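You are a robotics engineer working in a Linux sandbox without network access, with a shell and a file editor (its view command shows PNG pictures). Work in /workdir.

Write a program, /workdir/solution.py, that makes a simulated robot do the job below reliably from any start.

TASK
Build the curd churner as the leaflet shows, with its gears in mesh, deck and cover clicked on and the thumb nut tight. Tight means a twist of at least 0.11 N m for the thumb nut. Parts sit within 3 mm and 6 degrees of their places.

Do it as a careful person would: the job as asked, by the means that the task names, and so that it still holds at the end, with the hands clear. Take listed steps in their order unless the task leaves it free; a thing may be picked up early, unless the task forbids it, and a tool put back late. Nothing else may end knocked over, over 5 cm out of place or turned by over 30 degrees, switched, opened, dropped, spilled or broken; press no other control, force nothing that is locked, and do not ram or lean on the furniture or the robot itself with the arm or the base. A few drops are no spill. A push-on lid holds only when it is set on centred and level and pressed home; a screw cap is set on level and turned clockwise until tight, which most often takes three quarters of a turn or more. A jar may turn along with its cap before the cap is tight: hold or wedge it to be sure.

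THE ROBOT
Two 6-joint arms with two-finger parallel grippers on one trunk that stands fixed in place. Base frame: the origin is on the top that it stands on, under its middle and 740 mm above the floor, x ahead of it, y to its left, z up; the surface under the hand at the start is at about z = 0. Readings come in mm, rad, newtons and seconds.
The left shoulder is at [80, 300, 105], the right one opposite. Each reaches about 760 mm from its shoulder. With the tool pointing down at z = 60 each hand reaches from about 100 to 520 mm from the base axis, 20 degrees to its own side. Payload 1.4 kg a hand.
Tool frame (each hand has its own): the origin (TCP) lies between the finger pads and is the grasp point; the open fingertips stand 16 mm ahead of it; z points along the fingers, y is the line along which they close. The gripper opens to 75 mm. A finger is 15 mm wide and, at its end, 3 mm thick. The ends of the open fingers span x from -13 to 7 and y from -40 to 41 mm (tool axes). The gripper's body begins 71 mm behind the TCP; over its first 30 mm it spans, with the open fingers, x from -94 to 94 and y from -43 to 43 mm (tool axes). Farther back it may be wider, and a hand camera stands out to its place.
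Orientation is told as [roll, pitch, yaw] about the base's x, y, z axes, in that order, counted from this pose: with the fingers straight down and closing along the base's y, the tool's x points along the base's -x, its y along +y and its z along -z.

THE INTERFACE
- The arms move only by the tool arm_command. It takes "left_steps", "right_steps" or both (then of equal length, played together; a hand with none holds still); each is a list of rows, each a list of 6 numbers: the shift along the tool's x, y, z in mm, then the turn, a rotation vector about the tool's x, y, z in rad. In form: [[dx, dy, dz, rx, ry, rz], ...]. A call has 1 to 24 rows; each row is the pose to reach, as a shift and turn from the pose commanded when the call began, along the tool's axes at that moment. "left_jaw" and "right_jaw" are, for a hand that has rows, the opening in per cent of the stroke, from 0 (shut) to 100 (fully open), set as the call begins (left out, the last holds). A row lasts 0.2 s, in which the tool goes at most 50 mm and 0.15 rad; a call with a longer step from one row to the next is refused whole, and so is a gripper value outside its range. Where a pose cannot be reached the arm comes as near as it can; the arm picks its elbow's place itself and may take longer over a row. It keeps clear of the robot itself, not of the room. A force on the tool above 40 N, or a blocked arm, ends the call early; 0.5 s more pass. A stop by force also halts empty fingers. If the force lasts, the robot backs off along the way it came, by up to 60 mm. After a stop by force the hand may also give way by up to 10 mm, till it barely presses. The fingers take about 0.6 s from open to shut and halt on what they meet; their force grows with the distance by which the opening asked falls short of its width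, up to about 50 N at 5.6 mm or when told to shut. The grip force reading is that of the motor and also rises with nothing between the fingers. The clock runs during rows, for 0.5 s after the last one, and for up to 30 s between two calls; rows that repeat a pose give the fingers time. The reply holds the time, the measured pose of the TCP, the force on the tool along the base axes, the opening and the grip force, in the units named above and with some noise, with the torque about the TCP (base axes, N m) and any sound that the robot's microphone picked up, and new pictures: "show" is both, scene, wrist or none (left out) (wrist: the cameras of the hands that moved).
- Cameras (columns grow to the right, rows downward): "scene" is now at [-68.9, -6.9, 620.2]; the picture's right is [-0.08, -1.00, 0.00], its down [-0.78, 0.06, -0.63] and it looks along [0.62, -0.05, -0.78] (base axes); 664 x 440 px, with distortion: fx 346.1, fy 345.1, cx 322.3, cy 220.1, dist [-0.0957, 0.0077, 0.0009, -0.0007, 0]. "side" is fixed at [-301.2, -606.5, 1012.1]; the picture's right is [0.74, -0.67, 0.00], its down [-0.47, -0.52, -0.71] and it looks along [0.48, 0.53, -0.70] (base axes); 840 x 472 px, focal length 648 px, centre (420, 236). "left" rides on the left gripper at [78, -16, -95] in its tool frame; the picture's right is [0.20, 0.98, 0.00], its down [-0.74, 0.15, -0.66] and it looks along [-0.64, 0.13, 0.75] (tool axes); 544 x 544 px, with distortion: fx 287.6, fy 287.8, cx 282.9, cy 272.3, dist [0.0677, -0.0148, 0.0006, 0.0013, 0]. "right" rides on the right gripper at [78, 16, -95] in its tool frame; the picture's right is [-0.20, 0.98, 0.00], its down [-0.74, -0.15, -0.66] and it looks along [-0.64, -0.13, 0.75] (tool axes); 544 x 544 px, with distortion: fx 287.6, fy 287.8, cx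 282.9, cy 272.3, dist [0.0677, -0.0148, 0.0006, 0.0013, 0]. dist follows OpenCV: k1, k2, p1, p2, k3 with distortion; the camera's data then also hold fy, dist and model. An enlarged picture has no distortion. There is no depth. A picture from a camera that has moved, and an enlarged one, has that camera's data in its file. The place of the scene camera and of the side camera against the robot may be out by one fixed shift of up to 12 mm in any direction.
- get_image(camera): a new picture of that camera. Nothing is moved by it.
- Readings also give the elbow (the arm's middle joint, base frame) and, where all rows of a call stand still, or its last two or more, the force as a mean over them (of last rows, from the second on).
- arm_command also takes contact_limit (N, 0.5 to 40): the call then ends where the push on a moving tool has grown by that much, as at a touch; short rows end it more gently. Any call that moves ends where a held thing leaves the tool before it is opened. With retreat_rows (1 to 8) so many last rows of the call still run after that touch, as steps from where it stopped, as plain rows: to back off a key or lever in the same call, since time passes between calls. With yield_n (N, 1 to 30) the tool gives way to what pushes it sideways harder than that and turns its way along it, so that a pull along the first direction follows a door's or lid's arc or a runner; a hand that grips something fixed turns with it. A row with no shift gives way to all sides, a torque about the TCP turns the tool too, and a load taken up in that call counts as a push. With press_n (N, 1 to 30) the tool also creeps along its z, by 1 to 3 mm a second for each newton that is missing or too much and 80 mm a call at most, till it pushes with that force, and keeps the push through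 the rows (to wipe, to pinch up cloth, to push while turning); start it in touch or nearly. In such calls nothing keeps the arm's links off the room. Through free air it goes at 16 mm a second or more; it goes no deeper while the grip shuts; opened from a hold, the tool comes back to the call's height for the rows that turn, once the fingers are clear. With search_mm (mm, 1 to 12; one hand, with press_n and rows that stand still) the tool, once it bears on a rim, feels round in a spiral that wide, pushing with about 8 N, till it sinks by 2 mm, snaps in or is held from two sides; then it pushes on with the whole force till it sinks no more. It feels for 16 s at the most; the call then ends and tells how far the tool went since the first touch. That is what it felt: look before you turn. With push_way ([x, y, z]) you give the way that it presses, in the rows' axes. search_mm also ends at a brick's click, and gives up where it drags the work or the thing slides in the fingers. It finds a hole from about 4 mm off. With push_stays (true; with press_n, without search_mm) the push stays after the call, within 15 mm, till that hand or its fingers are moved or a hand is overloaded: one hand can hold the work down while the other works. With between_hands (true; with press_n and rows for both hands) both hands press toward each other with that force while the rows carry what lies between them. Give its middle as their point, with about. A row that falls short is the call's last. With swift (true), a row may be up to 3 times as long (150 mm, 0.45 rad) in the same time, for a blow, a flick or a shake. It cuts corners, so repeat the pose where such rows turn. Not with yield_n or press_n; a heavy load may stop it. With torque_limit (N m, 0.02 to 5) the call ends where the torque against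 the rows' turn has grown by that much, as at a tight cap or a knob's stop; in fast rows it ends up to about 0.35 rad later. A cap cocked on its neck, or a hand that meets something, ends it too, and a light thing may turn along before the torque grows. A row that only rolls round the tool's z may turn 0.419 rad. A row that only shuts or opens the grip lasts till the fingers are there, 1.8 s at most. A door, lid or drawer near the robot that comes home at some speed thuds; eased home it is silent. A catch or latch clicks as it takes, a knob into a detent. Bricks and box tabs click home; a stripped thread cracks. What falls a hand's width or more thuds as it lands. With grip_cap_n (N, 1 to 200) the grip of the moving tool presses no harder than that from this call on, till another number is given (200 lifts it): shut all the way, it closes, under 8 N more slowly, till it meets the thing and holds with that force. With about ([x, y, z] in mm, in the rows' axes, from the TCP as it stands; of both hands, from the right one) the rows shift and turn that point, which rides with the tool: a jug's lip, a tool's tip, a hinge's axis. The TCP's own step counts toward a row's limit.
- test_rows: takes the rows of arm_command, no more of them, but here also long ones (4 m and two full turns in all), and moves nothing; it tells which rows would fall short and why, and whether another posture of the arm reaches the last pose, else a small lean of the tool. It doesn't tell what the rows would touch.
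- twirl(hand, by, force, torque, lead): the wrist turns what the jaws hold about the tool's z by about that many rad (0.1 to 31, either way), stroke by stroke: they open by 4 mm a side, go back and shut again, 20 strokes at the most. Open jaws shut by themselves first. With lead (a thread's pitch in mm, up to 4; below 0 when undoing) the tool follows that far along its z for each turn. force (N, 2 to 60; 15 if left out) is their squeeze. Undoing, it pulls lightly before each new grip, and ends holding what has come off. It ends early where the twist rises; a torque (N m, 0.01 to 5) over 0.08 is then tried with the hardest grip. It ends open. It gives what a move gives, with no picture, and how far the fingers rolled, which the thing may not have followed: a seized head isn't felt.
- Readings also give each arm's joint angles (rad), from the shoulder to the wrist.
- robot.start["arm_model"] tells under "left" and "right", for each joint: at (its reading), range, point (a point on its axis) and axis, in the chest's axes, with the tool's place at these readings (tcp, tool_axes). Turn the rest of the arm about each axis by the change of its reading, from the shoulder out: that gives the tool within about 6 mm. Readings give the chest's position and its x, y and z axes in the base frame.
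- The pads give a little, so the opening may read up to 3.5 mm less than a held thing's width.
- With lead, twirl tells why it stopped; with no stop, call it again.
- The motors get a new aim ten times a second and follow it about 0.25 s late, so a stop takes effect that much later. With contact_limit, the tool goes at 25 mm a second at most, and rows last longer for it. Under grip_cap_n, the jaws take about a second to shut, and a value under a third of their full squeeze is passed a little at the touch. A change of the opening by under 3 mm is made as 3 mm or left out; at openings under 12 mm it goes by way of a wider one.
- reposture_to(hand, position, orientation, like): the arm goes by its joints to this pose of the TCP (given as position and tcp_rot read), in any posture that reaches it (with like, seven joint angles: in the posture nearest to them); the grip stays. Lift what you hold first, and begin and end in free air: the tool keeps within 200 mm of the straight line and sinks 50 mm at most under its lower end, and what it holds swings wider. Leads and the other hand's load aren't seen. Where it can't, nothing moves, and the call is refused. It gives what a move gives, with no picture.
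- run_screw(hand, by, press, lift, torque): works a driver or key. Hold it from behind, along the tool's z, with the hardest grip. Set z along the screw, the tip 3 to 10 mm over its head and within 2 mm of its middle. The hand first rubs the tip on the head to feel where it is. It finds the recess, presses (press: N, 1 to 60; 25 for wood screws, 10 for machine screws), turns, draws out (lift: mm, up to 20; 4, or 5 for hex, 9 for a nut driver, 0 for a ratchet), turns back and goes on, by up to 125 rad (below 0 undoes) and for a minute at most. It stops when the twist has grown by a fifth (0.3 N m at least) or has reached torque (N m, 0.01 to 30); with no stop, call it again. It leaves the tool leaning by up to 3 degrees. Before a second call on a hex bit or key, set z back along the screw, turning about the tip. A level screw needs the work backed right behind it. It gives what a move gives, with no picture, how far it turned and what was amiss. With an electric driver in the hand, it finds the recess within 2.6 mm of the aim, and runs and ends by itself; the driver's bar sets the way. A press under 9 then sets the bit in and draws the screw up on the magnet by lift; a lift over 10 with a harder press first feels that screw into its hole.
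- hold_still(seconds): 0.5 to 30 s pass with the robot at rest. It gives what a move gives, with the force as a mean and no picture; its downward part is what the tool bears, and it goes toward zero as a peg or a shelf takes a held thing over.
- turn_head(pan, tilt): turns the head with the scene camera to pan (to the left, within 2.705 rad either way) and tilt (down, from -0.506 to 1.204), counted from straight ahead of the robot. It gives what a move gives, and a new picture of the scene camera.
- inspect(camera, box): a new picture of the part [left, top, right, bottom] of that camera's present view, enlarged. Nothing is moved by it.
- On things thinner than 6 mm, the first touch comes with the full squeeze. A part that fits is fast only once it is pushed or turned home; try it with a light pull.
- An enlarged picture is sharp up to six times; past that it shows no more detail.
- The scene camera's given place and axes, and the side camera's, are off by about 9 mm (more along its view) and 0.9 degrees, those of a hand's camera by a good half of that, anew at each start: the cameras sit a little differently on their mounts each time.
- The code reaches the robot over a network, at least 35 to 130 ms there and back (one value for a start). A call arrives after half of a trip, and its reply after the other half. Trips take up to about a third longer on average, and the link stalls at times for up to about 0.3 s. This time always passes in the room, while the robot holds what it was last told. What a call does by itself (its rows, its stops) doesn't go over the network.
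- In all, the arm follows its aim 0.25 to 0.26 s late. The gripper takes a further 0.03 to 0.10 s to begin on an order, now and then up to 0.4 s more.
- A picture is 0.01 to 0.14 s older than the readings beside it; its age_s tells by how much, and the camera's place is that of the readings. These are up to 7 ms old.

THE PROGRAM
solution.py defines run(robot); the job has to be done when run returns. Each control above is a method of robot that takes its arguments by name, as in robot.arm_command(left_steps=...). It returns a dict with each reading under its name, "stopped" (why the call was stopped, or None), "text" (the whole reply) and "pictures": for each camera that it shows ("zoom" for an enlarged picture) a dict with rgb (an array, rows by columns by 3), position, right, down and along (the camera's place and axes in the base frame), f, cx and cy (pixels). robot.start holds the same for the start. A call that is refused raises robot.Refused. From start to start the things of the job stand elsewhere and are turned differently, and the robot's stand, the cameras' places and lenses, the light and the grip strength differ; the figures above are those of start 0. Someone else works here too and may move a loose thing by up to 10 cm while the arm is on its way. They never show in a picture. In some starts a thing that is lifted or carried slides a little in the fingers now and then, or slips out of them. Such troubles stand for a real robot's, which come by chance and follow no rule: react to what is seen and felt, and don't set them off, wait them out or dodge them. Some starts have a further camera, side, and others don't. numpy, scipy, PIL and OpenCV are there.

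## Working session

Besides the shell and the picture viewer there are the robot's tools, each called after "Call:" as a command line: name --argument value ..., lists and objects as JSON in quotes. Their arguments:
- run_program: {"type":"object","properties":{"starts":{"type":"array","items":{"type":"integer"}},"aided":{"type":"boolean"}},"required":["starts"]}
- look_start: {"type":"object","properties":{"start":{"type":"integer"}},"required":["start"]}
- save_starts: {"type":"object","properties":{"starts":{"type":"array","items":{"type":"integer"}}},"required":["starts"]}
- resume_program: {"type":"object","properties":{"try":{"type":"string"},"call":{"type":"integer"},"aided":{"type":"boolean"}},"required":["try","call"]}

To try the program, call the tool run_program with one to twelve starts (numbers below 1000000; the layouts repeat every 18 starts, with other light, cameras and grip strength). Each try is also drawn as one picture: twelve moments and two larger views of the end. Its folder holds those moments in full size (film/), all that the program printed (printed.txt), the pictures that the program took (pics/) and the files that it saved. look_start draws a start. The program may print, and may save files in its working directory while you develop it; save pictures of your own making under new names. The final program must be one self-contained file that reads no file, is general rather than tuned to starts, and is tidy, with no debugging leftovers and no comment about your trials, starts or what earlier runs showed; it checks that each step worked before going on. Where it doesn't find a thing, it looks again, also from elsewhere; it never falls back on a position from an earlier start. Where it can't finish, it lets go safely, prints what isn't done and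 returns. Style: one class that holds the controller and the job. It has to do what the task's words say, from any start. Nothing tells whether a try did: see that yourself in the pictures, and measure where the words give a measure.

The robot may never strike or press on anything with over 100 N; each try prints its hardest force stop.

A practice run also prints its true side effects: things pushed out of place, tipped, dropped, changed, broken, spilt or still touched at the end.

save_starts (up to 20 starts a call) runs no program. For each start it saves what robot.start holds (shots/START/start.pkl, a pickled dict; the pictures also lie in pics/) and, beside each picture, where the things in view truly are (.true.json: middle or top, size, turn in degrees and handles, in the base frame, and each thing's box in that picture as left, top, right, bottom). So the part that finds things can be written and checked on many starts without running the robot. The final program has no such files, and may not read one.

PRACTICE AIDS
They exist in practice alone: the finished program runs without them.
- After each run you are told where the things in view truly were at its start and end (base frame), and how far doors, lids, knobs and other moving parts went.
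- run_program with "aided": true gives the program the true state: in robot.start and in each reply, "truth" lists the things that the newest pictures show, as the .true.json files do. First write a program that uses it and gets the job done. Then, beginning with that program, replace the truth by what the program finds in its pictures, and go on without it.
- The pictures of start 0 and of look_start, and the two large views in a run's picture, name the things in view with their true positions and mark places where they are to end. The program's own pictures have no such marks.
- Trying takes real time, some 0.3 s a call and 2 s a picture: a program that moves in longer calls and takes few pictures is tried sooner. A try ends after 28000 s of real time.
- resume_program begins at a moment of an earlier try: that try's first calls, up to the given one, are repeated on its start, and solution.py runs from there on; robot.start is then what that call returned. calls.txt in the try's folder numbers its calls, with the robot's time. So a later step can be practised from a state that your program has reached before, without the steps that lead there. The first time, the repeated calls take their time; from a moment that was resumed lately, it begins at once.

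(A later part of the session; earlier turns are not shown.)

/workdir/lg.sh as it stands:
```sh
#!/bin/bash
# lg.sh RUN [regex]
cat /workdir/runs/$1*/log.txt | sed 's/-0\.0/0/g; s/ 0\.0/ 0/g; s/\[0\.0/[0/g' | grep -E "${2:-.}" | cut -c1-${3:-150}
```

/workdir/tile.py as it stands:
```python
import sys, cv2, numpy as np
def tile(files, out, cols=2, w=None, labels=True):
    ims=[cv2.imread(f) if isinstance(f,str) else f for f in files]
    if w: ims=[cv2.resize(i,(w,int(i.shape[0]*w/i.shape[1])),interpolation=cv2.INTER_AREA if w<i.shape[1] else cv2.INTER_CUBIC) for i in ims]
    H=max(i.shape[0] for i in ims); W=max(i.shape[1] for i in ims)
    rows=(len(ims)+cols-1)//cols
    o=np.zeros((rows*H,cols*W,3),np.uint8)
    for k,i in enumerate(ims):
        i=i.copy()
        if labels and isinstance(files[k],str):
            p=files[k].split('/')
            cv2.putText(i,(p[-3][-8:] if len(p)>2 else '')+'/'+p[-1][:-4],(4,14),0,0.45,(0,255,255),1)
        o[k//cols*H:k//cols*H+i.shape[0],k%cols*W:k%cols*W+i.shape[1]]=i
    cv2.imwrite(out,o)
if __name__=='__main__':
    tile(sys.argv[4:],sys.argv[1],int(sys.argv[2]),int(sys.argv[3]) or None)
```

```bash
cd /workdir && cat shapes.py find.py
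```

```text
from kin import *

BOARD_TOP = 9.0
PINS = [(-20.2, 18.0), (-20.2, -18.0)]
POST = (14.0, 0.0)
PEGS = [(-205.1, -85.2), (-130.2, -85.2)]
TIP = 15.4
FINGER = np.array([(-55, 7, -66, 3, 23), (-43.3, 6.97, -56.3, 2.52, 20.14), (-27, 6.9, -42.3, 1.64, 13.33),
                   (-12.2, 6.68, -28.9, 0.73, 7.3), (-3.3, 6.39, -21, 0.18, 5.89), (3.6, 6.44, -15.3, 0, 4.62),
                   (13.9, 6.32, -6, 0, 2.87), (15.3, 6.04, -4.2, 0, 2.41)])


def slab(x0, x1, half, heights):
    return [np.array([[x1, half, z], [x0, half, z], [x0, -half, z], [x1, -half, z]], float) for z in heights]


def square(profile):
    return lathe([(half * 2 ** 0.5, z) for half, z in profile], n=4, phase=np.pi / 4)


def block(half, low, high, corner=None, at=(0, 0), wall=0.0):
    """An upright prism that the hands keep clear of; a round one unless a corner radius is given."""
    half = np.ones(2) * half
    return [*at, *half, half.min() if corner is None else corner, low, high, wall]


def kind(name, shape, blocks, **traits):
    """What is known of a kind of thing.

    colour, patch, mark: its colour, how large a patch of it may look (mm2), and the middle of that patch;
    looks: in how many turns it is sought standing, and after what turn it looks the same;
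    tilts, lying: how it may lean on the board's edge (degrees), and how it may lie, with the turns sought;
    grips: where it may be held, as x, width, and the lowest and highest z."""
    usual = dict(name=name, shape=shape, blocks=np.array(blocks), hull=shape.points, tilts=(), lying=(), grips=(),
                 aliases=(), drop=0)
    return Record(**{**usual, **traits})


def beater_blades():
    side = np.array([(2, 4.6), (13, 4.6), (15.1, 5.5), (16, 7.6), (16, 28.2), (15.6, 29.2), (14.7, 30.1), (2, 36.3)])
    faces = [np.c_[side[:, 0], np.full(len(side), y), side[:, 1]] for y in (1, -1)]
    return [[face @ turn(Z * quarter * np.pi / 2).T for face in faces] for quarter in range(4)]


def obstacle(*blocks):
    return Record(blocks=np.array(blocks), shape=None)


BOARD = kind('board', mesh([slab(-380, 380, 150, (-BOARD_TOP, 0))]),
             [block((380, 150), -50, 0, 0), block(2000, -50, -BOARD_TOP, 0)])
PEG = kind('peg', mesh([lathe([(3, 0), (3, 14)], n=16)]), [block(3, 0, 14)])
BACKDROP = obstacle(block((400, 50), 0, 350, 0, (0, 50)))
STOCK = obstacle(*(block(200, -BOARD_TOP, 90, 0, (600 * side, 370)) for side in (1, -1)))
FOOT = obstacle(block(48, 0, 150), block((42, 112), 0, 20, 0))
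TRUNK = obstacle(block(70, 0, 700, at=(-50, 0)))
JAR = kind('jar',
           mesh([[rounded(53, 49, 23, z) for z in (0, 6.5)]]
                + [lathe([(2.9, 8), (2.9, 19.7), (1.8, 21.3)], n=16, at=pin) for pin in PINS],
                [[rounded(50.5, 46.5, 20.6, 70)], [rounded(48.1, 44.1, 18.2, 70)]]),
           [block((53, 49), 0, 8, 23), block((50.5, 46.5), 0, 70, 20.6, wall=2.4)],
           colour='teal', patch=(600, 4e4), mark=(0, 0, 6), looks=(48, 2 * np.pi))
BEATER = kind('beater',
              mesh([lathe([(7.55, 0), (7.55, 17.6), (5, 18.6)], n=24), lathe([(4.1, 18.6), (4.1, 67)], n=24),
                    square([(2.85, 67), (2.85, 81.5), (1.36, 84)]), *beater_blades()]),
              [block(7.55, 0, 18), block((16, 1), 4.6, 33), block((1, 16), 4.6, 33), block(4.1, 0, 84)],
              colour='white', patch=(130, 3000), mark=(0, 0, 28), looks=(6, np.pi / 2), grips=[(0, 8.2, 42, 67)],
              lying=[(turn(Y * np.pi / 2) @ turn(Z * roll), 36) for roll in (0, np.pi / 4)])
DECK = kind('deck',
            mesh([[rounded(54 - inset, 50 - inset, 24 - inset, z)
                   for inset, z in ((0, 0), (0, 30.3), (2.7, 30.3), (2.7, 10.6))],
                  lathe([(3.93, 10.6), (3.93, 56.8), (3.2, 57.6), (3.2, 66.5)], n=24, at=POST),
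                  *([ring(4.25, 10.6, at=pin)] for pin in PINS)]),
            [block((54, 50), 0, 10.6, 24), block((54, 50), 0, 30.3, 24, wall=2.7), block(4, 0, 66.5, at=POST)],
            colour='teal', patch=(3000, 4e4), mark=(0, 0, 15), looks=(48, 2 * np.pi), grips=[(POST[0], 7.9, 30, 57)])
SMALL_GEAR = kind('small gear',
                  mesh([[teeth(12, [(9.8, 1.58), (12, 1.4), (14, 0.54)], z) for z in (0, 8)],
                        lathe([(7.5, 8), (7.5, 17)]), square([(3.05, 17)])]),
                  [block(14, 0, 8), block(7.5, 0, 17)], colour='yellow', patch=(80, 2200),
                  mark=(0, 0, 8), looks=(9, np.pi / 2), tilts=(20, 36), grips=[(0, 15, 9, 17)],
                  aliases=np.radians([-30, 30]), drop=24)
BIG_GEAR = kind('big gear',
                mesh([[teeth(26, [(23.8, 1.59), (26, 1.39), (28, 0.53)], z) for z in (0, 8)],
                      lathe([(9, 8), (9, 34.3)]), lathe([(7.7, 34.3), (7.7, 45.3)], n=6, phase=np.pi / 6),
                      [ring(4.2, 45.3)]]),
                [block(28, 0, 8), block(9, 0, 45.3)], colour='orange', patch=(700, 6000),
                mark=(0, 0, 10), looks=(10, 10 * np.pi / 26), tilts=(11, 19), grips=[(0, 18, 16, 34)],
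                aliases=np.r_[-6:0, 1:7] * np.pi / 13, drop=12)
COVER = kind('cover',
             mesh([lathe([(15, 8.2), (15, 18), (9.7, 18), (9.7, 8.2)], at=POST)], 
                  [[rounded(54, 50, 24, z) for z in (5.2, 8.2)]]),
             [block((54, 50), 0, 8.2, 24), block(15, 0, 18, at=POST)], colour='teal', patch=(400, 4e4),
             hull=np.r_[rounded(51, 47, 21, 0), rounded(54, 50, 24, 8.2), ring(15, 18, at=POST)],
             mark=(*POST, 14), looks=(48, 2 * np.pi), grips=[(POST[0], 30, 9.2, 18)])
CRANK = kind('crank',
             mesh([lathe([(12, 0), (12, 10.8)]), [ring(7.94, 10.8, 6, phase=np.pi / 6)], slab(10, 48, 5.9, (0, 5.8)),
                   lathe([(9, 0), (9, 6.9), (6.4, 9.3), (6.6, 11.3), (9.3, 15.4), (9.3, 26.2), (8.3, 28.1),
                          (5.9, 28.9)], at=(52.1, 0))]),
             [block(12, 0, 10.8), block((26, 6), 0, 5.8, 0, (26, 0)), block(9.3, 0, 29, at=(52.1, 0))],
             colour='orange', patch=(150, 1400), mark=(52.1, 0, 16), looks=(48, 2 * np.pi), tilts=(12,),
             lying=[(turn(X * side * np.pi / 2), 36) for side in (1, -1)],
             grips=[(0, 24, 1.5, 10.8), (52.1, 18.6, 13, 27)], drop=24)
NUT = kind('thumb nut', mesh([lathe([(13, 0), (13, 12.6), (11, 14.6)])]), [block(13, 0, 14.6)],
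           colour='teal', patch=(250, 1600), mark=(0, 0, 8), looks=(1, 0), tilts=(20, 36),
           lying=[(turn(Y * np.pi / 2), 18)], grips=[(0, 26, 3, 13)], drop=24)


def fingers(opening, rows=FINGER[1:]):
    """The two fingers in the tool's frame."""
    rings = [np.array([[near, opening / 2 + inner, z], [near, opening / 2 + outer, z],
                       [far, opening / 2 + outer, z], [far, opening / 2 + inner, z]])
             for z, near, far, inner, outer in rows]
    return mesh([rings, [(corners * [1, -1, 1])[::-1] for corners in rings]], crease=-2)


def tube(start, end, radius):
    """A round rod between two points."""
    along = unit(end - start)
    across = unit(np.cross(along, X if abs(along[0]) < 0.9 else Y))
    pose = frame(start, np.c_[across, np.cross(along, across), along])
    return [carry(pose, points) for points in lathe([(radius, 0), (radius, np.linalg.norm(end - start))], n=10)]


HOUSING = mesh([slab(-94, 15, 48, (-90, -54)), tube(np.array([-44, 0, -200.0]), np.array([-44, 0, -90.0]), 42)])
BRACKET = mesh([slab(0, 60, 22, (-135, -100)), slab(58, 98, 36, (-120, -76))])


def limbs(arm):
    """An arm's links, roughly, in the base frame."""
    tool, points, _ = chain(arm, arm.joints)
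    stations = [points[0] * [1, 1, 0], points[0] + 75 * Z, *points[1:4], carry(tool, arm.wrist)]
    return mesh([tube(start - 25 * unit(end - start), end + 25 * unit(end - start), 48)
                 for start, end in zip(stations, stations[1:])])
from shapes import *


def body(kind, pose, info=None):
    """A thing in the picture; with an information matrix, fits may move it from this pose."""
    return Record(kind=kind, shape=kind.shape, pose=pose, guess=pose, info=info)


def blind(shape, pose=np.eye(4)):
    """Something that only hides things."""
    return Record(shape=shape, pose=pose, info=None)


def loosen(thing, shift, angle, about=None):
    """Let fits move a thing by about so many mm and degrees, along and about the axes of a given frame."""
    lever = np.eye(6)
    if about is not None:
        lever[:3, 3:] = np.cross(np.eye(3), about[:3, 3] - thing.pose[:3, 3]).T
        lever = np.kron(np.eye(2), about[:3, :3].T) @ lever
    thing.guess, thing.info = thing.pose, lever.T @ spread(shift, angle) @ lever
    return thing


def middle(thing):
    return carry(thing.pose, (thing.kind.hull.min(0) + thing.kind.hull.max(0)) / 2)


def ray(view, pixel):
    return unit(view.rig.pose[:3, :3] @ np.r_[(pixel - view.centre) / view.f, 1])


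def at_height(view, pixel, height):
    eye, way = view.rig.pose[:3, 3], ray(view, pixel)
    return eye + way * (height - eye[2]) / way[2]


def stitched(pictures, focal):
    """One picture out of enlarged pictures of the same camera."""
    corners = np.array([(np.array([[0, 0], picture['rgb'].shape[1::-1]]) - [picture['cx'], picture['cy']])
                        * focal / picture['f'] for picture in pictures])
    low, high = corners[:, 0].min(0), corners[:, 1].max(0)
    size = tuple((high - low).astype(int).tolist())
    total, weight = np.zeros((*size[::-1], 3), np.float32), np.zeros(size[::-1], np.float32)
    for picture, corner in zip(pictures, corners[:, 0]):
        scale = focal / picture['f']
        warp = np.c_[scale * np.eye(2), corner - low + (scale - 1) / 2]
        inside = np.pad(np.ones(np.array(picture['rgb'].shape[:2]) - 4, np.float32), 2)
        share = cv2.warpAffine(cv2.distanceTransform(inside.astype(np.uint8), cv2.DIST_C, 3) ** 2, warp, size)
        total += share[..., None] * cv2.warpAffine(picture['rgb'], warp, size, flags=cv2.INTER_CUBIC)
        weight += share
    return dict(pictures[0], rgb=total / np.maximum(weight, 1e-6)[..., None], f=focal, cx=-low[0], cy=-low[1])


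def chroma(view):
    """How red and how yellow each pixel is."""
    tone = np.log(cv2.GaussianBlur(view.rgb.astype(np.float32), (0, 0), 1.0) + 16)
    return tone[..., :2] - tone[..., 1:]


def from_above(view, image, xs, ys):
    """An image of the view, sampled on a grid at the height of the board."""
    grid = np.stack(np.meshgrid(xs, ys, [BOARD_TOP], indexing='ij'), -1)[:, :, 0]
    return cv2.remap(image, (project(view, grid) - 0.5).astype(np.float32), None, cv2.INTER_LINEAR)


def find_board(view):
    """The grey board on the wooden top, roughly, and its tint."""
    cell, best = 4.0, (-np.inf,)
    xs, ys = np.arange(100, 640, cell), np.arange(-540, 640, cell)
    tint = from_above(view, chroma(view), xs, ys)
    grey = np.float32(tint[..., 1] < np.mean(np.percentile(tint[..., 1], [15, 85]))) - 0.5
    for yaw in np.radians(np.arange(-20, 21, 2)) - np.pi / 2:
        spots = np.stack(np.meshgrid(np.arange(-60, 61), np.arange(-115, 116), [0], indexing='ij'), -1)[:, :, 0]
        beyond = (np.abs(cell * spots @ turn(Z * yaw))[..., :2] - [380, 150]).max(-1)
        score = cv2.filter2D(grey, -1, np.float32((np.abs(beyond) < 20) * -np.sign(beyond)),
                             borderType=cv2.BORDER_CONSTANT)
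        row, column = np.unravel_index(score.argmax(), score.shape)
        if score.max() > best[0]:
            best = (score.max(), frame([xs[row], ys[column], BOARD_TOP], turn(Z * yaw)))
    return best[1], np.median(tint[grey > 0], axis=0)


def colour_masks(view, grey):
    red, yellow = (chroma(view) - grey).transpose(2, 0, 1)
    orange = (red - 0.6 * yellow > 0.14) & (red > 0.24)
    bright = cv2.morphologyEx(cv2.GaussianBlur(view.tone[..., 0], (0, 0), 1.5), cv2.MORPH_TOPHAT, np.ones((45, 45))) > 0.25
    masks = {'teal': red < -0.2, 'orange': orange, 'yellow': (yellow - 0.5 * red > 0.42) & ~orange,
             'white': (np.hypot(red - 0.07, yellow - 0.125) < 0.07) | bright & (np.hypot(red, yellow) < 0.15)}
    return {name: cv2.morphologyEx(np.uint8(mask), cv2.MORPH_OPEN, np.ones((3, 3))) for name, mask in masks.items()}


def ground(board, points, inset=2.0):
    """The height of what lies under the points: the board, or the top that it lies on."""
    local = np.abs(carry(inverse(board.pose), points)[..., :2])
    return BOARD_TOP * (local < np.array([380, 150]) - inset).all(-1)


def rest_on_ray(view, thing, pixel, board):
    """Slide a thing along a line of sight till it rests on the board or beside it."""
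    around = carry(thing.pose, thing.kind.hull) - middle(thing)
    heights = -around[:, 2].min() + np.linspace(BOARD_TOP, 0, 7)
    places = np.array([at_height(view, pixel, height) for height in heights])
    points = places[:, None] + around
    touching = (points[..., 2] - ground(board, points)).min(1) < 0.8
    return frame(places[touching.argmax()] - middle(thing)) @ thing.pose


def resting_turns(kind, place, board):
    """The ways that a thing of this kind may be turned as it lies near a place."""
    def around(count, period=2 * np.pi):
        return [turn(Z * angle) for angle in np.arange(count) * period / count]

    upright = around(*kind.looks)
    turns = list(upright)
    local = carry(inverse(board.pose), place)
    for axis, half in ((0, 380), (1, 150)):
        if abs(abs(local[axis]) - half) < 1.5 * np.abs(kind.shape.points[:, :2]).max() + 5:
            edge = np.cross(Z, board.pose[:3, axis]) * np.sign(local[axis])
            turns += [turn(edge * np.radians(tilt)) @ axes for tilt in kind.tilts for axes in upright]
    for lying, count in kind.lying:
        turns += [axes @ lying for axes in around(count)]
    return turns


def edge_maps(view, low, high, shrink):
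    """For a window of a view, shrunk: how clearly each pixel is an edge in each of eight directions."""
    size = np.ceil((high - low) / shrink).astype(int)
    warp = np.c_[np.eye(2), -low].astype(float)
    window = cv2.warpAffine(view.tone, warp, tuple((size * shrink).tolist()), borderMode=cv2.BORDER_REPLICATE)
    window = cv2.GaussianBlur(cv2.resize(window, tuple(size.tolist()), interpolation=cv2.INTER_AREA), (0, 0), 0.5)
    by_x, by_y = cv2.Sobel(window, -1, 1, 0) / 8, cv2.Sobel(window, -1, 0, 1) / 8
    xx, yy, xy = (by_x ** 2).sum(2), (by_y ** 2).sum(2), (by_x * by_y).sum(2)
    angles = np.arange(8)[:, None, None] * np.pi / 4
    return np.float32((np.cos(angles) * (xx - yy) + np.sin(angles) * 2 * xy) / (xx + yy + 0.03 ** 2))


def match(view, things, reach, blinds=(), grain=1.4):
    """For each of some like guesses: how well its edges fit when shifted by up to so many mm, and that pixel shift."""
    scale = view.f / np.linalg.norm(middle(things[0]) - view.rig.pose[:3, 3])
    shrink = max(1, int(round(grain * scale)))
    span = int(reach * scale / shrink) + 1
    wide = Record(**{**vars(view), 'centre': view.centre + span * shrink, 'size': view.size + 2 * span * shrink})
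    edges = [edge_pixels(view, thing.pose, outline(wide, thing, blinds, 1.8 * shrink)) for thing in things]
    spots = np.concatenate([pixels for pixels, _ in edges] + [view.size[None] / 2] * (not len(edges[0][0])))
    low = spots.min(0).astype(int) - (span + 1) * shrink
    maps = edge_maps(view, low, spots.max(0) + (span + 2) * shrink, shrink)
    windows = np.lib.stride_tricks.sliding_window_view(maps, (2 * span + 1,) * 2, axis=(1, 2))
    results = []
    for pixels, normals in edges:
        column, row = ((pixels - low) / shrink).astype(int).T - span
        way = np.round(np.arctan2(normals[:, 1], normals[:, 0]) * 8 / np.pi).astype(int) % 8
        score = windows[way, row, column].sum(0) / (len(way) + 20)
        results.append((float(score.max()), (np.array(np.unravel_index(score.argmax(), score.shape))[::-1] - span) * shrink))
    return results


def matches(view, thing, poses, reach, blinds, grain=1.4):
    """Some poses of a thing, each shifted across the line of sight to where it fits best; the best one first."""
    guesses, eye, shifted = [Record(**{**vars(thing), 'pose': pose}) for pose in poses], view.rig.pose[:3, 3], []
    for guess, (score, shift) in zip(guesses, match(view, guesses, reach, blinds, grain)):
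        sight = ray(view, project(view, middle(guess)) + shift)
        shifted.append((score, spin(np.cross(unit(middle(guess) - eye), sight), eye) @ guess.pose))
    return [pose for _, pose in sorted(shifted, key=lambda entry: -entry[0])]


def place_camera(view, thing, seen, reaches, riders=()):
    """Fit a camera to a thing, from each of some poses that the thing seems to have. Returns the agreement.

    The riders are blinds that move with the camera."""
    rig, start, fits = view.rig, view.rig.pose, []
    for pose in seen:
        rig.pose = thing.pose @ inverse(pose) @ start
        blinds = [blind(rider.shape, rig.pose @ inverse(start) @ rider.pose) for rider in riders]
        settle([view], [thing], reaches, blinds)
        fits.append((agreement(view, thing, blinds)[0], rig.pose, rig.doubt))
    share, rig.pose, rig.doubt = max(fits, key=lambda fit: fit[0])
    return share


def fit_resting(view, thing, board, blinds=(), reaches=(3, 2.5, 2, 1.5, 1, 0.7)):
    """Fit a thing that lies on the board or beside it. Returns how well the view bears it out."""
    free = thing.pose[2, 2] < 0.999
    settle([view], [loosen(thing, [5, 5, 0.3], [6, 6, 8] if free else [0.1, 0.1, 8], frame(middle(thing)))], reaches, blinds)
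    thing.pose, thing.info = rest_on_ray(view, thing, project(view, middle(thing)), board), None
    return agreement(view, thing, blinds)[0]


def silhouette(view, thing, shape):
    mask = np.zeros(shape, np.uint8)
    for corners in np.round(project(view, carry(thing.pose, thing.shape.points))).astype(np.int32)[thing.shape.faces]:
        cv2.fillConvexPoly(mask, corners, 1)
    return mask


def candidates(view, kind, mask, board, blinds):
    """Fits of a kind of thing to the patches of its colour, as (agreement, body), the best first."""
    found = []
    _, _, boxes, centres = cv2.connectedComponentsWithStats(cv2.dilate(mask, np.ones((5, 5))))
    for box, centre in zip(boxes[1:], centres[1:]):
        place = at_height(view, centre, 20)
        grain = np.linalg.norm(place - view.rig.pose[:3, 3]) / view.f
        if not kind.patch[0] < box[4] * grain ** 2 < kind.patch[1]:
            continue
        guesses = [body(kind, frame(axes=axes)) for axes in resting_turns(kind, place, board)]
        for guess in guesses:
            guess.pose = rest_on_ray(view, guess, centre, board)
            guess.pose = rest_on_ray(view, guess, centre + project(view, middle(guess))
                                     - project(view, carry(guess.pose, kind.mark)), board)
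        size = np.ptp(kind.shape.points, axis=0).max()
        results = match(view, guesses, max(0.3 * size, (box[2:4].max() * grain - 0.6 * size) / 2), blinds)
        fits = []
        for index in np.argsort([-score for score, _ in results])[:6]:
            guess = guesses[index]
            guess.pose = rest_on_ray(view, guess, project(view, middle(guess)) + results[index][1], board)
            fits.append((fit_resting(view, guess, board, blinds), guess))
        found.append(max(fits, key=lambda fit: fit[0]))
    return sorted(found, key=lambda fit: -fit[0])
```

```bash
cd /workdir && cat plan.py harness.py; ./lg.sh 015 'STEP|off|press|heard|deck|churner|gripped' 130
```

```text
from find import *

DOWN = np.diag([-1.0, 1.0, -1.0])
LEANS = np.radians([-60, -54, -48, -40, -30, -20, -10, 0, 5, 10, 15, 20, 25, 32, 40, 48, 54, 60])


def pointing(place, yaw=0.0, lean=0.0):
    """A tool pose with the fingers down, leaning away from the camera's side, then turned about the vertical."""
    return frame(place, turn(Z * yaw) @ turn(-Y * lean) @ DOWN)


def raised(pose, height):
    return frame(Z * height) @ pose


def tilt_of(pose):
    return np.arccos(np.clip(pose[2, 2], -1, 1))


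def yaw_of(pose):
    return np.arctan2(pose[1, 0] - pose[0, 1], pose[0, 0] + pose[1, 1])


def wrapped(angle, period=2 * np.pi):
    return (angle + period / 2) % period - period / 2


def eased(arm, tool):
    """The same place of the tool, leaning outward as far as the wrist's pitch needs."""
    across = unit(np.cross(tool[:3, 3] - arm.points[0], Z))
    for _ in range(6):
        pitch = readings_for(arm, tool, arm.joints)[3]
        excess = 0.1 if np.isnan(pitch) else pitch - (arm.limits[1, 3] - 0.1)
        if excess < 0.01:
            break
        tool = spin(0.7 * excess * across, tool[:3, 3]) @ tool
    return tool


def hand_balls(arm, opening):
    """Balls (x, y, z, radius) that fill a hand, in the tool's frame."""
    balls = [(x, y, -72, 24) for x in (-76, -40, -4) for y in (-28, 0, 28)]
    balls += [(-44, 0, -120, 50), (-44, 0, -180, 50), (35, 0, -115, 30), (*arm.mount[:3, 3] + [4, 0, -4], 30)]
    for z in (14.2, 9, 3, -4, -12, -22, -34, -47):
        near, far, inner, outer = (np.interp(z, FINGER[:, 0], column) for column in FINGER[:, 1:].T)
        radius = (outer - inner) / 2
        balls += [(x, side * (opening / 2 + inner + radius), z, radius)
                  for x in np.linspace(far + radius, near - radius, 4) for side in (1, -1)]
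    return np.array(balls)


def gaps(points, things):
    """How far each point is from the nearest of the things."""
    least = np.full(points.shape[:-1], 200.0)
    for thing in things:
        x, y, z = np.moveaxis(carry(inverse(thing.pose), points), -1, 0)
        for at_x, at_y, half_x, half_y, corner, low, high, wall in thing.kind.blocks:
            along, across = np.abs(x - at_x) - half_x + corner, np.abs(y - at_y) - half_y + corner
            flat = np.hypot(np.maximum(along, 0), np.maximum(across, 0)) + np.minimum(np.maximum(along, across), 0)
            flat = np.abs(flat - corner + wall / 2) - wall / 2 if wall else flat - corner
            tall = np.maximum(low - z, z - high)
            gap = np.hypot(np.maximum(flat, 0), np.maximum(tall, 0)) + np.minimum(np.maximum(flat, tall), 0)
            least = np.minimum(least, gap)
    return least


def clearance(tools, balls, things):
    """For each pose of the tool, the least gap between its balls and the things."""
    centres = balls[:, :3] @ tools[:, :3, :3].transpose(0, 2, 1) + tools[:, None, :3, 3]
    return (gaps(centres, things) - balls[:, 3]).min(1)


def grips_of(thing):
    """The ways to hold a thing: the tool's poses in its frame, the width held, the point held, and a cost."""
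    rows, level = [], np.arctan2(thing.pose[2, 1], thing.pose[2, 0])
    for rank, (x, width, low, high) in enumerate(thing.kind.grips):
        for lean in LEANS:
            dip, half = 5.5 * abs(np.sin(lean)), min(high - low, 22) / 2
            for depth in {np.clip((half - dip) / np.cos(lean), 3, most) for most in (11, 6)}:
                pinch = np.array([x, 0, max(high - half, low + dip + depth * np.cos(lean))])
                rows += [(pointing(pinch, level + yaw, lean) @ frame(Z * (depth - TIP)), width, pinch,
                          2 * rank + 0.1 * (half - depth) + 1.5 * lean ** 2) for yaw in np.arange(24) * np.pi / 12]
    return Record(**dict(zip(('poses', 'widths', 'pinches', 'costs'), map(np.array, zip(*rows)))))


def strain(arm, tools):
    """A cost for how near these poses bring the arm to its limits; infinite where it can't take them."""
    joints = readings_for(arm, tools, arm.joints)
    room = np.minimum(joints - arm.limits[0], arm.limits[1] - joints)
    reach = np.linalg.norm(tools[..., :2, 3] - arm.points[0, :2], axis=-1)
    cost = (25 * (np.maximum(0.25 - room, 0) ** 2).sum(-1) + 0.1 * joints[..., 5] ** 2 + 0.5 * np.cos(joints[..., 4]) ** 2
            + (np.maximum(reach - 330, 0) / 130) ** 2 + (np.maximum(200 - reach, 0) / 70) ** 2)
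    return np.where((room > 0.06).all(-1), cost, np.inf)


def burden(arm, tools, openings, things, close, so_far):
    """Add to some costs the strain of these poses and their nearness to things; the close ones may be nearer."""
    cost = so_far + strain(arm, tools)
    for opening in np.unique(openings):
        chosen = np.isfinite(cost) & (openings == opening)
        balls = hand_balls(arm, opening)
        gap = np.minimum(clearance(tools[chosen], balls, things), 3 * clearance(tools[chosen], balls, close) + 3)
        cost[chosen] += np.where(gap > 2, 12 / np.clip(gap, 1, 15), np.inf)
    return cost
# dev harness: logging, overlays, state snapshots
import time,pickle,traceback
from job import *
from geo import draw
np.set_printoptions(precision=1,suppress=True,linewidth=200)
class Spy:
    def __init__(s,robot): s.rb=robot; s.start=robot.start; s.Refused=robot.Refused; s.n=0
    def __getattr__(s,name):
        f=getattr(s.rb,name)
        def g(**k):
            s.n+=1; return f(**k)
        return g
def fmt(a):
    if isinstance(a,(float,np.floating)): return '%.2f'%a
    if isinstance(a,(np.ndarray,list,tuple)): return '['+' '.join('%.1f'%x for x in np.ravel(a))+']'
    return str(a)
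import shapes,glob,os
KINDS={k:v for k,v in vars(shapes).items() if isinstance(v,Record)}
RECORD=True
class P(pickle.Pickler):
    def persistent_id(s,o):
        if isinstance(o,Spy): return 'robot'
        if isinstance(o,Record):
            for k,v in KINDS.items():
                if v is o: return k
class Dev(Churner):
    def snap(s):
        d=dict(vars(s)); d['lenses']={k:dict(v,rgb=np.zeros((*v['rgb'].shape[:2],0),np.uint8)) for k,v in s.lenses.items()}; d['reply']={k:v for k,v in s.reply.items() if k!='pictures'}
        P(open('state%04d.pkl'%s.robot.n,'wb')).dump(d); s.note('SNAP')
    def record(s,arm,view,scene,thing,parts,blinds):
        pk=lambda v:None if v is None else Record(png=cv2.imencode('.png',np.asarray(v.rgb).astype(np.uint8))[1],f=v.f,centre=v.centre,pose=v.rig.pose)
        if RECORD: P(open('r%03d.pkl'%(s.k+1),'wb')).dump(Record(arm=Record(**{**vars(arm),'held':None}),held=thing is arm.held,view=pk(view),scene=pk(scene),name=thing.kind.name,pose=thing.pose,parts=[(p.kind.name,p.pose) for p in parts],blinds=[(b.kind.name if hasattr(b,'kind') else b.shape,b.pose) for b in blinds]))
    def truth(s,name):
        r=s.robot.get_image(camera='scene'); return [(t['centre'],t['yaw'],t['tilt']) for t in r.get('truth',[]) if name in t['name']]
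    k=0
    def note(s,*a): open('log.txt','a').write('#%d t%.0f '%(s.robot.n,s.reply['t'])+' '.join(fmt(x) for x in a)+'\n')
    def show(s,view,bodies,tag,info,blinds=(),scene=None):
        s.k+=1; o=[]; ims=[]
        for v in (view,scene):
            if v is None: continue
            v.rgb=np.asarray(v.rgb).astype(np.uint8); o.append('%.2f/%d'%agreement(v,bodies[0],blinds)); im=draw(v,bodies,blinds,sp=5)
            ims.append(np.pad(im,((0,max(0,544-im.shape[0])),(0,0),(0,0)))[:544])
        cv2.imwrite('o%03d_%s.jpg'%(s.k,tag),np.hstack(ims),[1,92]); s.note('o%03d'%s.k,tag,bodies[0].kind.name,*o,info)
def go(robot,body=lambda s:s.build(),run=None,call=None):
    spy=Spy(robot); t=time.time()
    if run is None: s=Dev(spy)
    else:
        u=pickle.Unpickler(open(glob.glob('/workdir/runs/%s*/state%04d.pkl'%(run,call))[0],'rb')); u.persistent_load=lambda k:spy if k=='robot' else KINDS[k]
        s=Dev.__new__(Dev); vars(s).update(u.load()); spy.n=call
    try: body(s)
    except Exception: s.note(traceback.format_exc()[-700:]); print(traceback.format_exc()[-150:])
    print('calls',s.robot.n,'real %.0f'%(time.time()-t))
#41 t103 STEP beater left 2.82 15.00
#52 t120 gripped 6.60 8.20
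#59 t129 o012 look churner 0.66/868 0.56/711 [0.2 -0.3 -1.2 0 -0.1 -0.1 -0.1 0 0.2 0 0 -0.1]
#65 t133 o014 look churner 0.68/852 0.59/612 [0.3 -0.1 0.5 0 0 0 -0.1 -0.5 0.1 0 0 0.1]
#71 t138 off [0.2 0.1 16.7 -0.5 0.2 -0.4]
#73 t138 o016 look churner 0.68/865 0.59/613 [-0.3 -0.1 0.1 0 0.1 0 0 0.1 0.1 0 0 0]
#75 t138 off [-0.3 0 16.7 -0.6 0.2 -0.3]
#76 t141 off [-0.6 -0.1 9.3 -0.2 0.2 -0.1]
#78 t144 press 3 [-1.2 1.4 3.0]
#79 t146 off [0.5 0.1 1.0 -0.4 0.1 0.3]
#83 t149 o018 look churner 0.67/917 0.55/720 [-0.2 -0.7 0 -0.1 0 -0.2 -0.1 0.5 0.1 0 0 0]
#83 t149 STEP beater left 2.41 10.00
#92 t161 gripped 6.60 8.20
#99 t169 o022 look churner 0.63/883 0.58/659 [-0.2 -0.9 -0.5 -0.1 0 -0.1 -0.2 -0.3 0.2 0 0 -0.1]
#105 t173 o024 look churner 0.60/821 0.68/497 [0.1 -0.1 0.3 0 -0.1 0.1 -0.1 -0.2 0.1 0 0 -0.1]
#110 t177 off [-0.3 0.5 17.6 0 0.4 -0.1]
#111 t179 off [0 -0.1 5.7 -0.1 0.1 -0.2]
#113 t182 press 3 [-0.8 2.0 3.5]
#114 t183 off [0.3 -0.1 0.3 -0.1 0.1 -0.1]
#118 t187 o026 look churner 0.64/890 0.61/600 [-0.2 -0.5 0.3 -0.1 -0.2 0 -0.1 0 0.1 0 0 0.1]
#118 t187 STEP deck left 3.54 15.00
#122 t196 o027 look deck 0.73/968 0.78/598 [-1.3 -0.4 2.1 -0.2 0.2 -0.1 0.2 0.1 -0.4 0 0.1 0.2]
#126 t200 o028 look deck 0.67/1057 0.80/541 [1.0 0.8 0 0.1 -0.1 0.1 0.1 0.1 -0.1 0 0 -0.1]
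#131 t206 gripped 6.80 7.90
#133 t207 o029 grip deck 0.65/1029 [-0.3 -0.2 -0.1 0 0 0]
#140 t221 o030 look churner 0.67/186 0.78/362 [0.3 0.1 0.1 -0.1 -0.1 0 -0.1 0.1 0 0.1 0 0.1]
#142 t221 o031 grip deck 0.38/1045 0.56/698 [0.7 0.3 -1.0 0.1 0.7 -0.5]
#147 t227 off [0.5 0 21.7 0 0.7 0.2]
#149 t227 o032 look churner 0.62/181 0.73/363 [0.2 0.9 -0.2 0.3 0.1 0.1 0 -0.8 0.1 -0.1 0 0]
#151 t227 o033 grip deck 0.60/1023 0.23/694 [-0.8 0 1.1 0.1 -0.6 0.3]
#152 t229 off [-0.2 -0.1 21.2 0 0.1 -0.3]
#154 t229 o034 look churner 0.57/234 0.77/359 [0.3 0.1 0.1 0 -0.1 0.1 -0.1 0.3 0.1 -0.1 0 -0.1]
#156 t229 o035 grip deck 0.64/1030 0.45/693 [-0.3 0.1 0.4 -0.4 -0.4 0.1]
#157 t231 off [-0.3 -0.1 21.7 -0.2 -0.5 -0.1]
#158 t232 off [-0.5 -0.1 12.3 0 -0.2 -0.1]
#159 t234 off [0 -0.1 8.1 0.1 0 0]
#160 t235 off [-0.4 0.5 2.4 -0.2 -0.2 0]
#161 t236 off [0.2 -0.3 8.3 -0.1 -0.3 -0.1]
#162 t238 off [0.9 -1.4 2.1 -0.3 -0.4 0]
#165 t239 o036 look churner 0.55/175 0.77/199 [0.1 0.3 0 0.1 0 0 0 -0.2 0 0 0 0.2]
#167 t239 o037 grip deck 0.63/1020 0.32/664 [0.5 -0.1 -0.5 0.2 0.6 -0.2]
#172 t245 off [-0.5 0.1 7.8 0.5 -0.1 0.1]
#174 t245 o038 look churner 0.57/178 0.76/196 [0.2 0.7 -0.1 0.2 0 0.1 -0.1 -0.1 0.1 0 0 -0.1]
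#176 t245 o039 grip deck 0.58/1004 0.41/674 [-0.6 0 0.7 -0.2 -0.7 0.1]
#178 t248 off [-0.5 0 7.4 0 -0.4 -0.3]
#180 t248 o040 look churner 0.69/176 0.80/194 [0.1 0.1 0 0 0 0 0 0.1 0 0 0 0.1]
#182 t248 o041 grip deck 0.63/1017 0.19/672 [0.4 0 -0.4 0 0.4 -0.1]
#184 t251 off [-0.3 -0.1 7.8 0.3 -0.4 -0.2]
#185 t252 off [-0.7 -1.8 2.6 -0.2 -0.3 -0.3]
#186 t254 off [-0.2 -0.5 9.5 0 -0.1 -0.1]
#187 t255 off [0 -1.0 2.4 -0.2 -0.1 -0.1]
#190 t256 o042 look churner 0.54/114 0.78/201 [-0.1 0.3 -0.1 0.1 0.1 0 0 0 0 0 0 -0.1]
#192 t256 o043 grip deck 0.62/1012 0.21/667 [0 0 0.1 0 0 -0.1]
#197 t262 off [0.5 -0.5 11.3 0.6 -0.1 -0.1]
#199 t262 o044 look churner 0.70/172 0.79/265 [0.4 0.6 0 0.1 0 0.1 -0.1 -0.1 0.1 0 0 -0.1]
#201 t262 o045 grip deck 0.58/1016 0.41/680 [-0.2 0 0.3 -0.1 -0.3 0]
#204 t266 off [0 -0.1 9.3 0.5 0 -0.2]
#205 t268 off [-0.3 -0.4 1.0 -0.1 -0.1 0.1]
#207 t271 press 20 [-0.3 0.1 18.9]
#208 t272 off [-0.2 -0.6 0.9 0.5 -0.6 -0.2]
#212 t276 o046 look churner 0.40/987 0.42/850 [-0.4 0.1 1.1 -0.3 0.1 0.1 0.2 -2.6 -0.1 0 -0.3 -0.6]
#212 t276 STEP small gear left 3.64 20.00
#222 t289 gripped 12.80 15
#230 t300 o050 look churner 0.30/1021 0.45/816 [0.4 0.4 -0.1 0 0.1 0.1 0 0 0.1 0.1 -0.2 0.7]
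job.Trouble: the churner is not where it was
```

```bash
cd /workdir && R=runs/015_start0; python tile.py v/a.png 1 1200 $R/o044*.jpg $R/o045*.jpg; python tile.py v/b.png 1 1200 $R/o031*.jpg $R/o046*.jpg; ls $R | head -100 | tr '\n' ' '
```

```text
calls.txt film film.png log.txt o001_fingers.jpg o002_fingers.jpg o003_world.jpg o004_world.jpg o005_world.jpg o006_world.jpg o007_world.jpg o008_world.jpg o009_look.jpg o010_look.jpg o011_grip.jpg o012_look.jpg o013_grip.jpg o014_look.jpg o015_grip.jpg o016_look.jpg o017_grip.jpg o018_look.jpg o019_look.jpg o020_look.jpg o021_grip.jpg o022_look.jpg o023_grip.jpg o024_look.jpg o025_grip.jpg o026_look.jpg o027_look.jpg o028_look.jpg o029_grip.jpg o030_look.jpg o031_grip.jpg o032_look.jpg o033_grip.jpg o034_look.jpg o035_grip.jpg o036_look.jpg o037_grip.jpg o038_look.jpg o039_grip.jpg o040_look.jpg o041_grip.jpg o042_look.jpg o043_grip.jpg o044_look.jpg o045_grip.jpg o046_look.jpg o047_look.jpg o048_look.jpg o049_grip.jpg o050_look.jpg pics printed.txt r003.pkl r004.pkl r005.pkl r006.pkl r007.pkl r008.pkl r009.pkl r010.pkl r011.pkl r012.pkl r013.pkl r014.pkl r015.pkl r016.pkl r017.pkl r018.pkl r019.pkl r020.pkl r021.pkl r022.pkl r023.pkl r024.pkl r025.pkl r026.pkl r027.pkl r028.pkl r029.pkl r030.pkl r031.pkl r032.pkl r033.pkl r034.pkl r035.pkl r036.pkl r037.pkl r038.pkl r039.pkl r040.pkl r041.pkl r042.pkl r043.pkl r044.pkl r045.pkl r046.pkl 
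```

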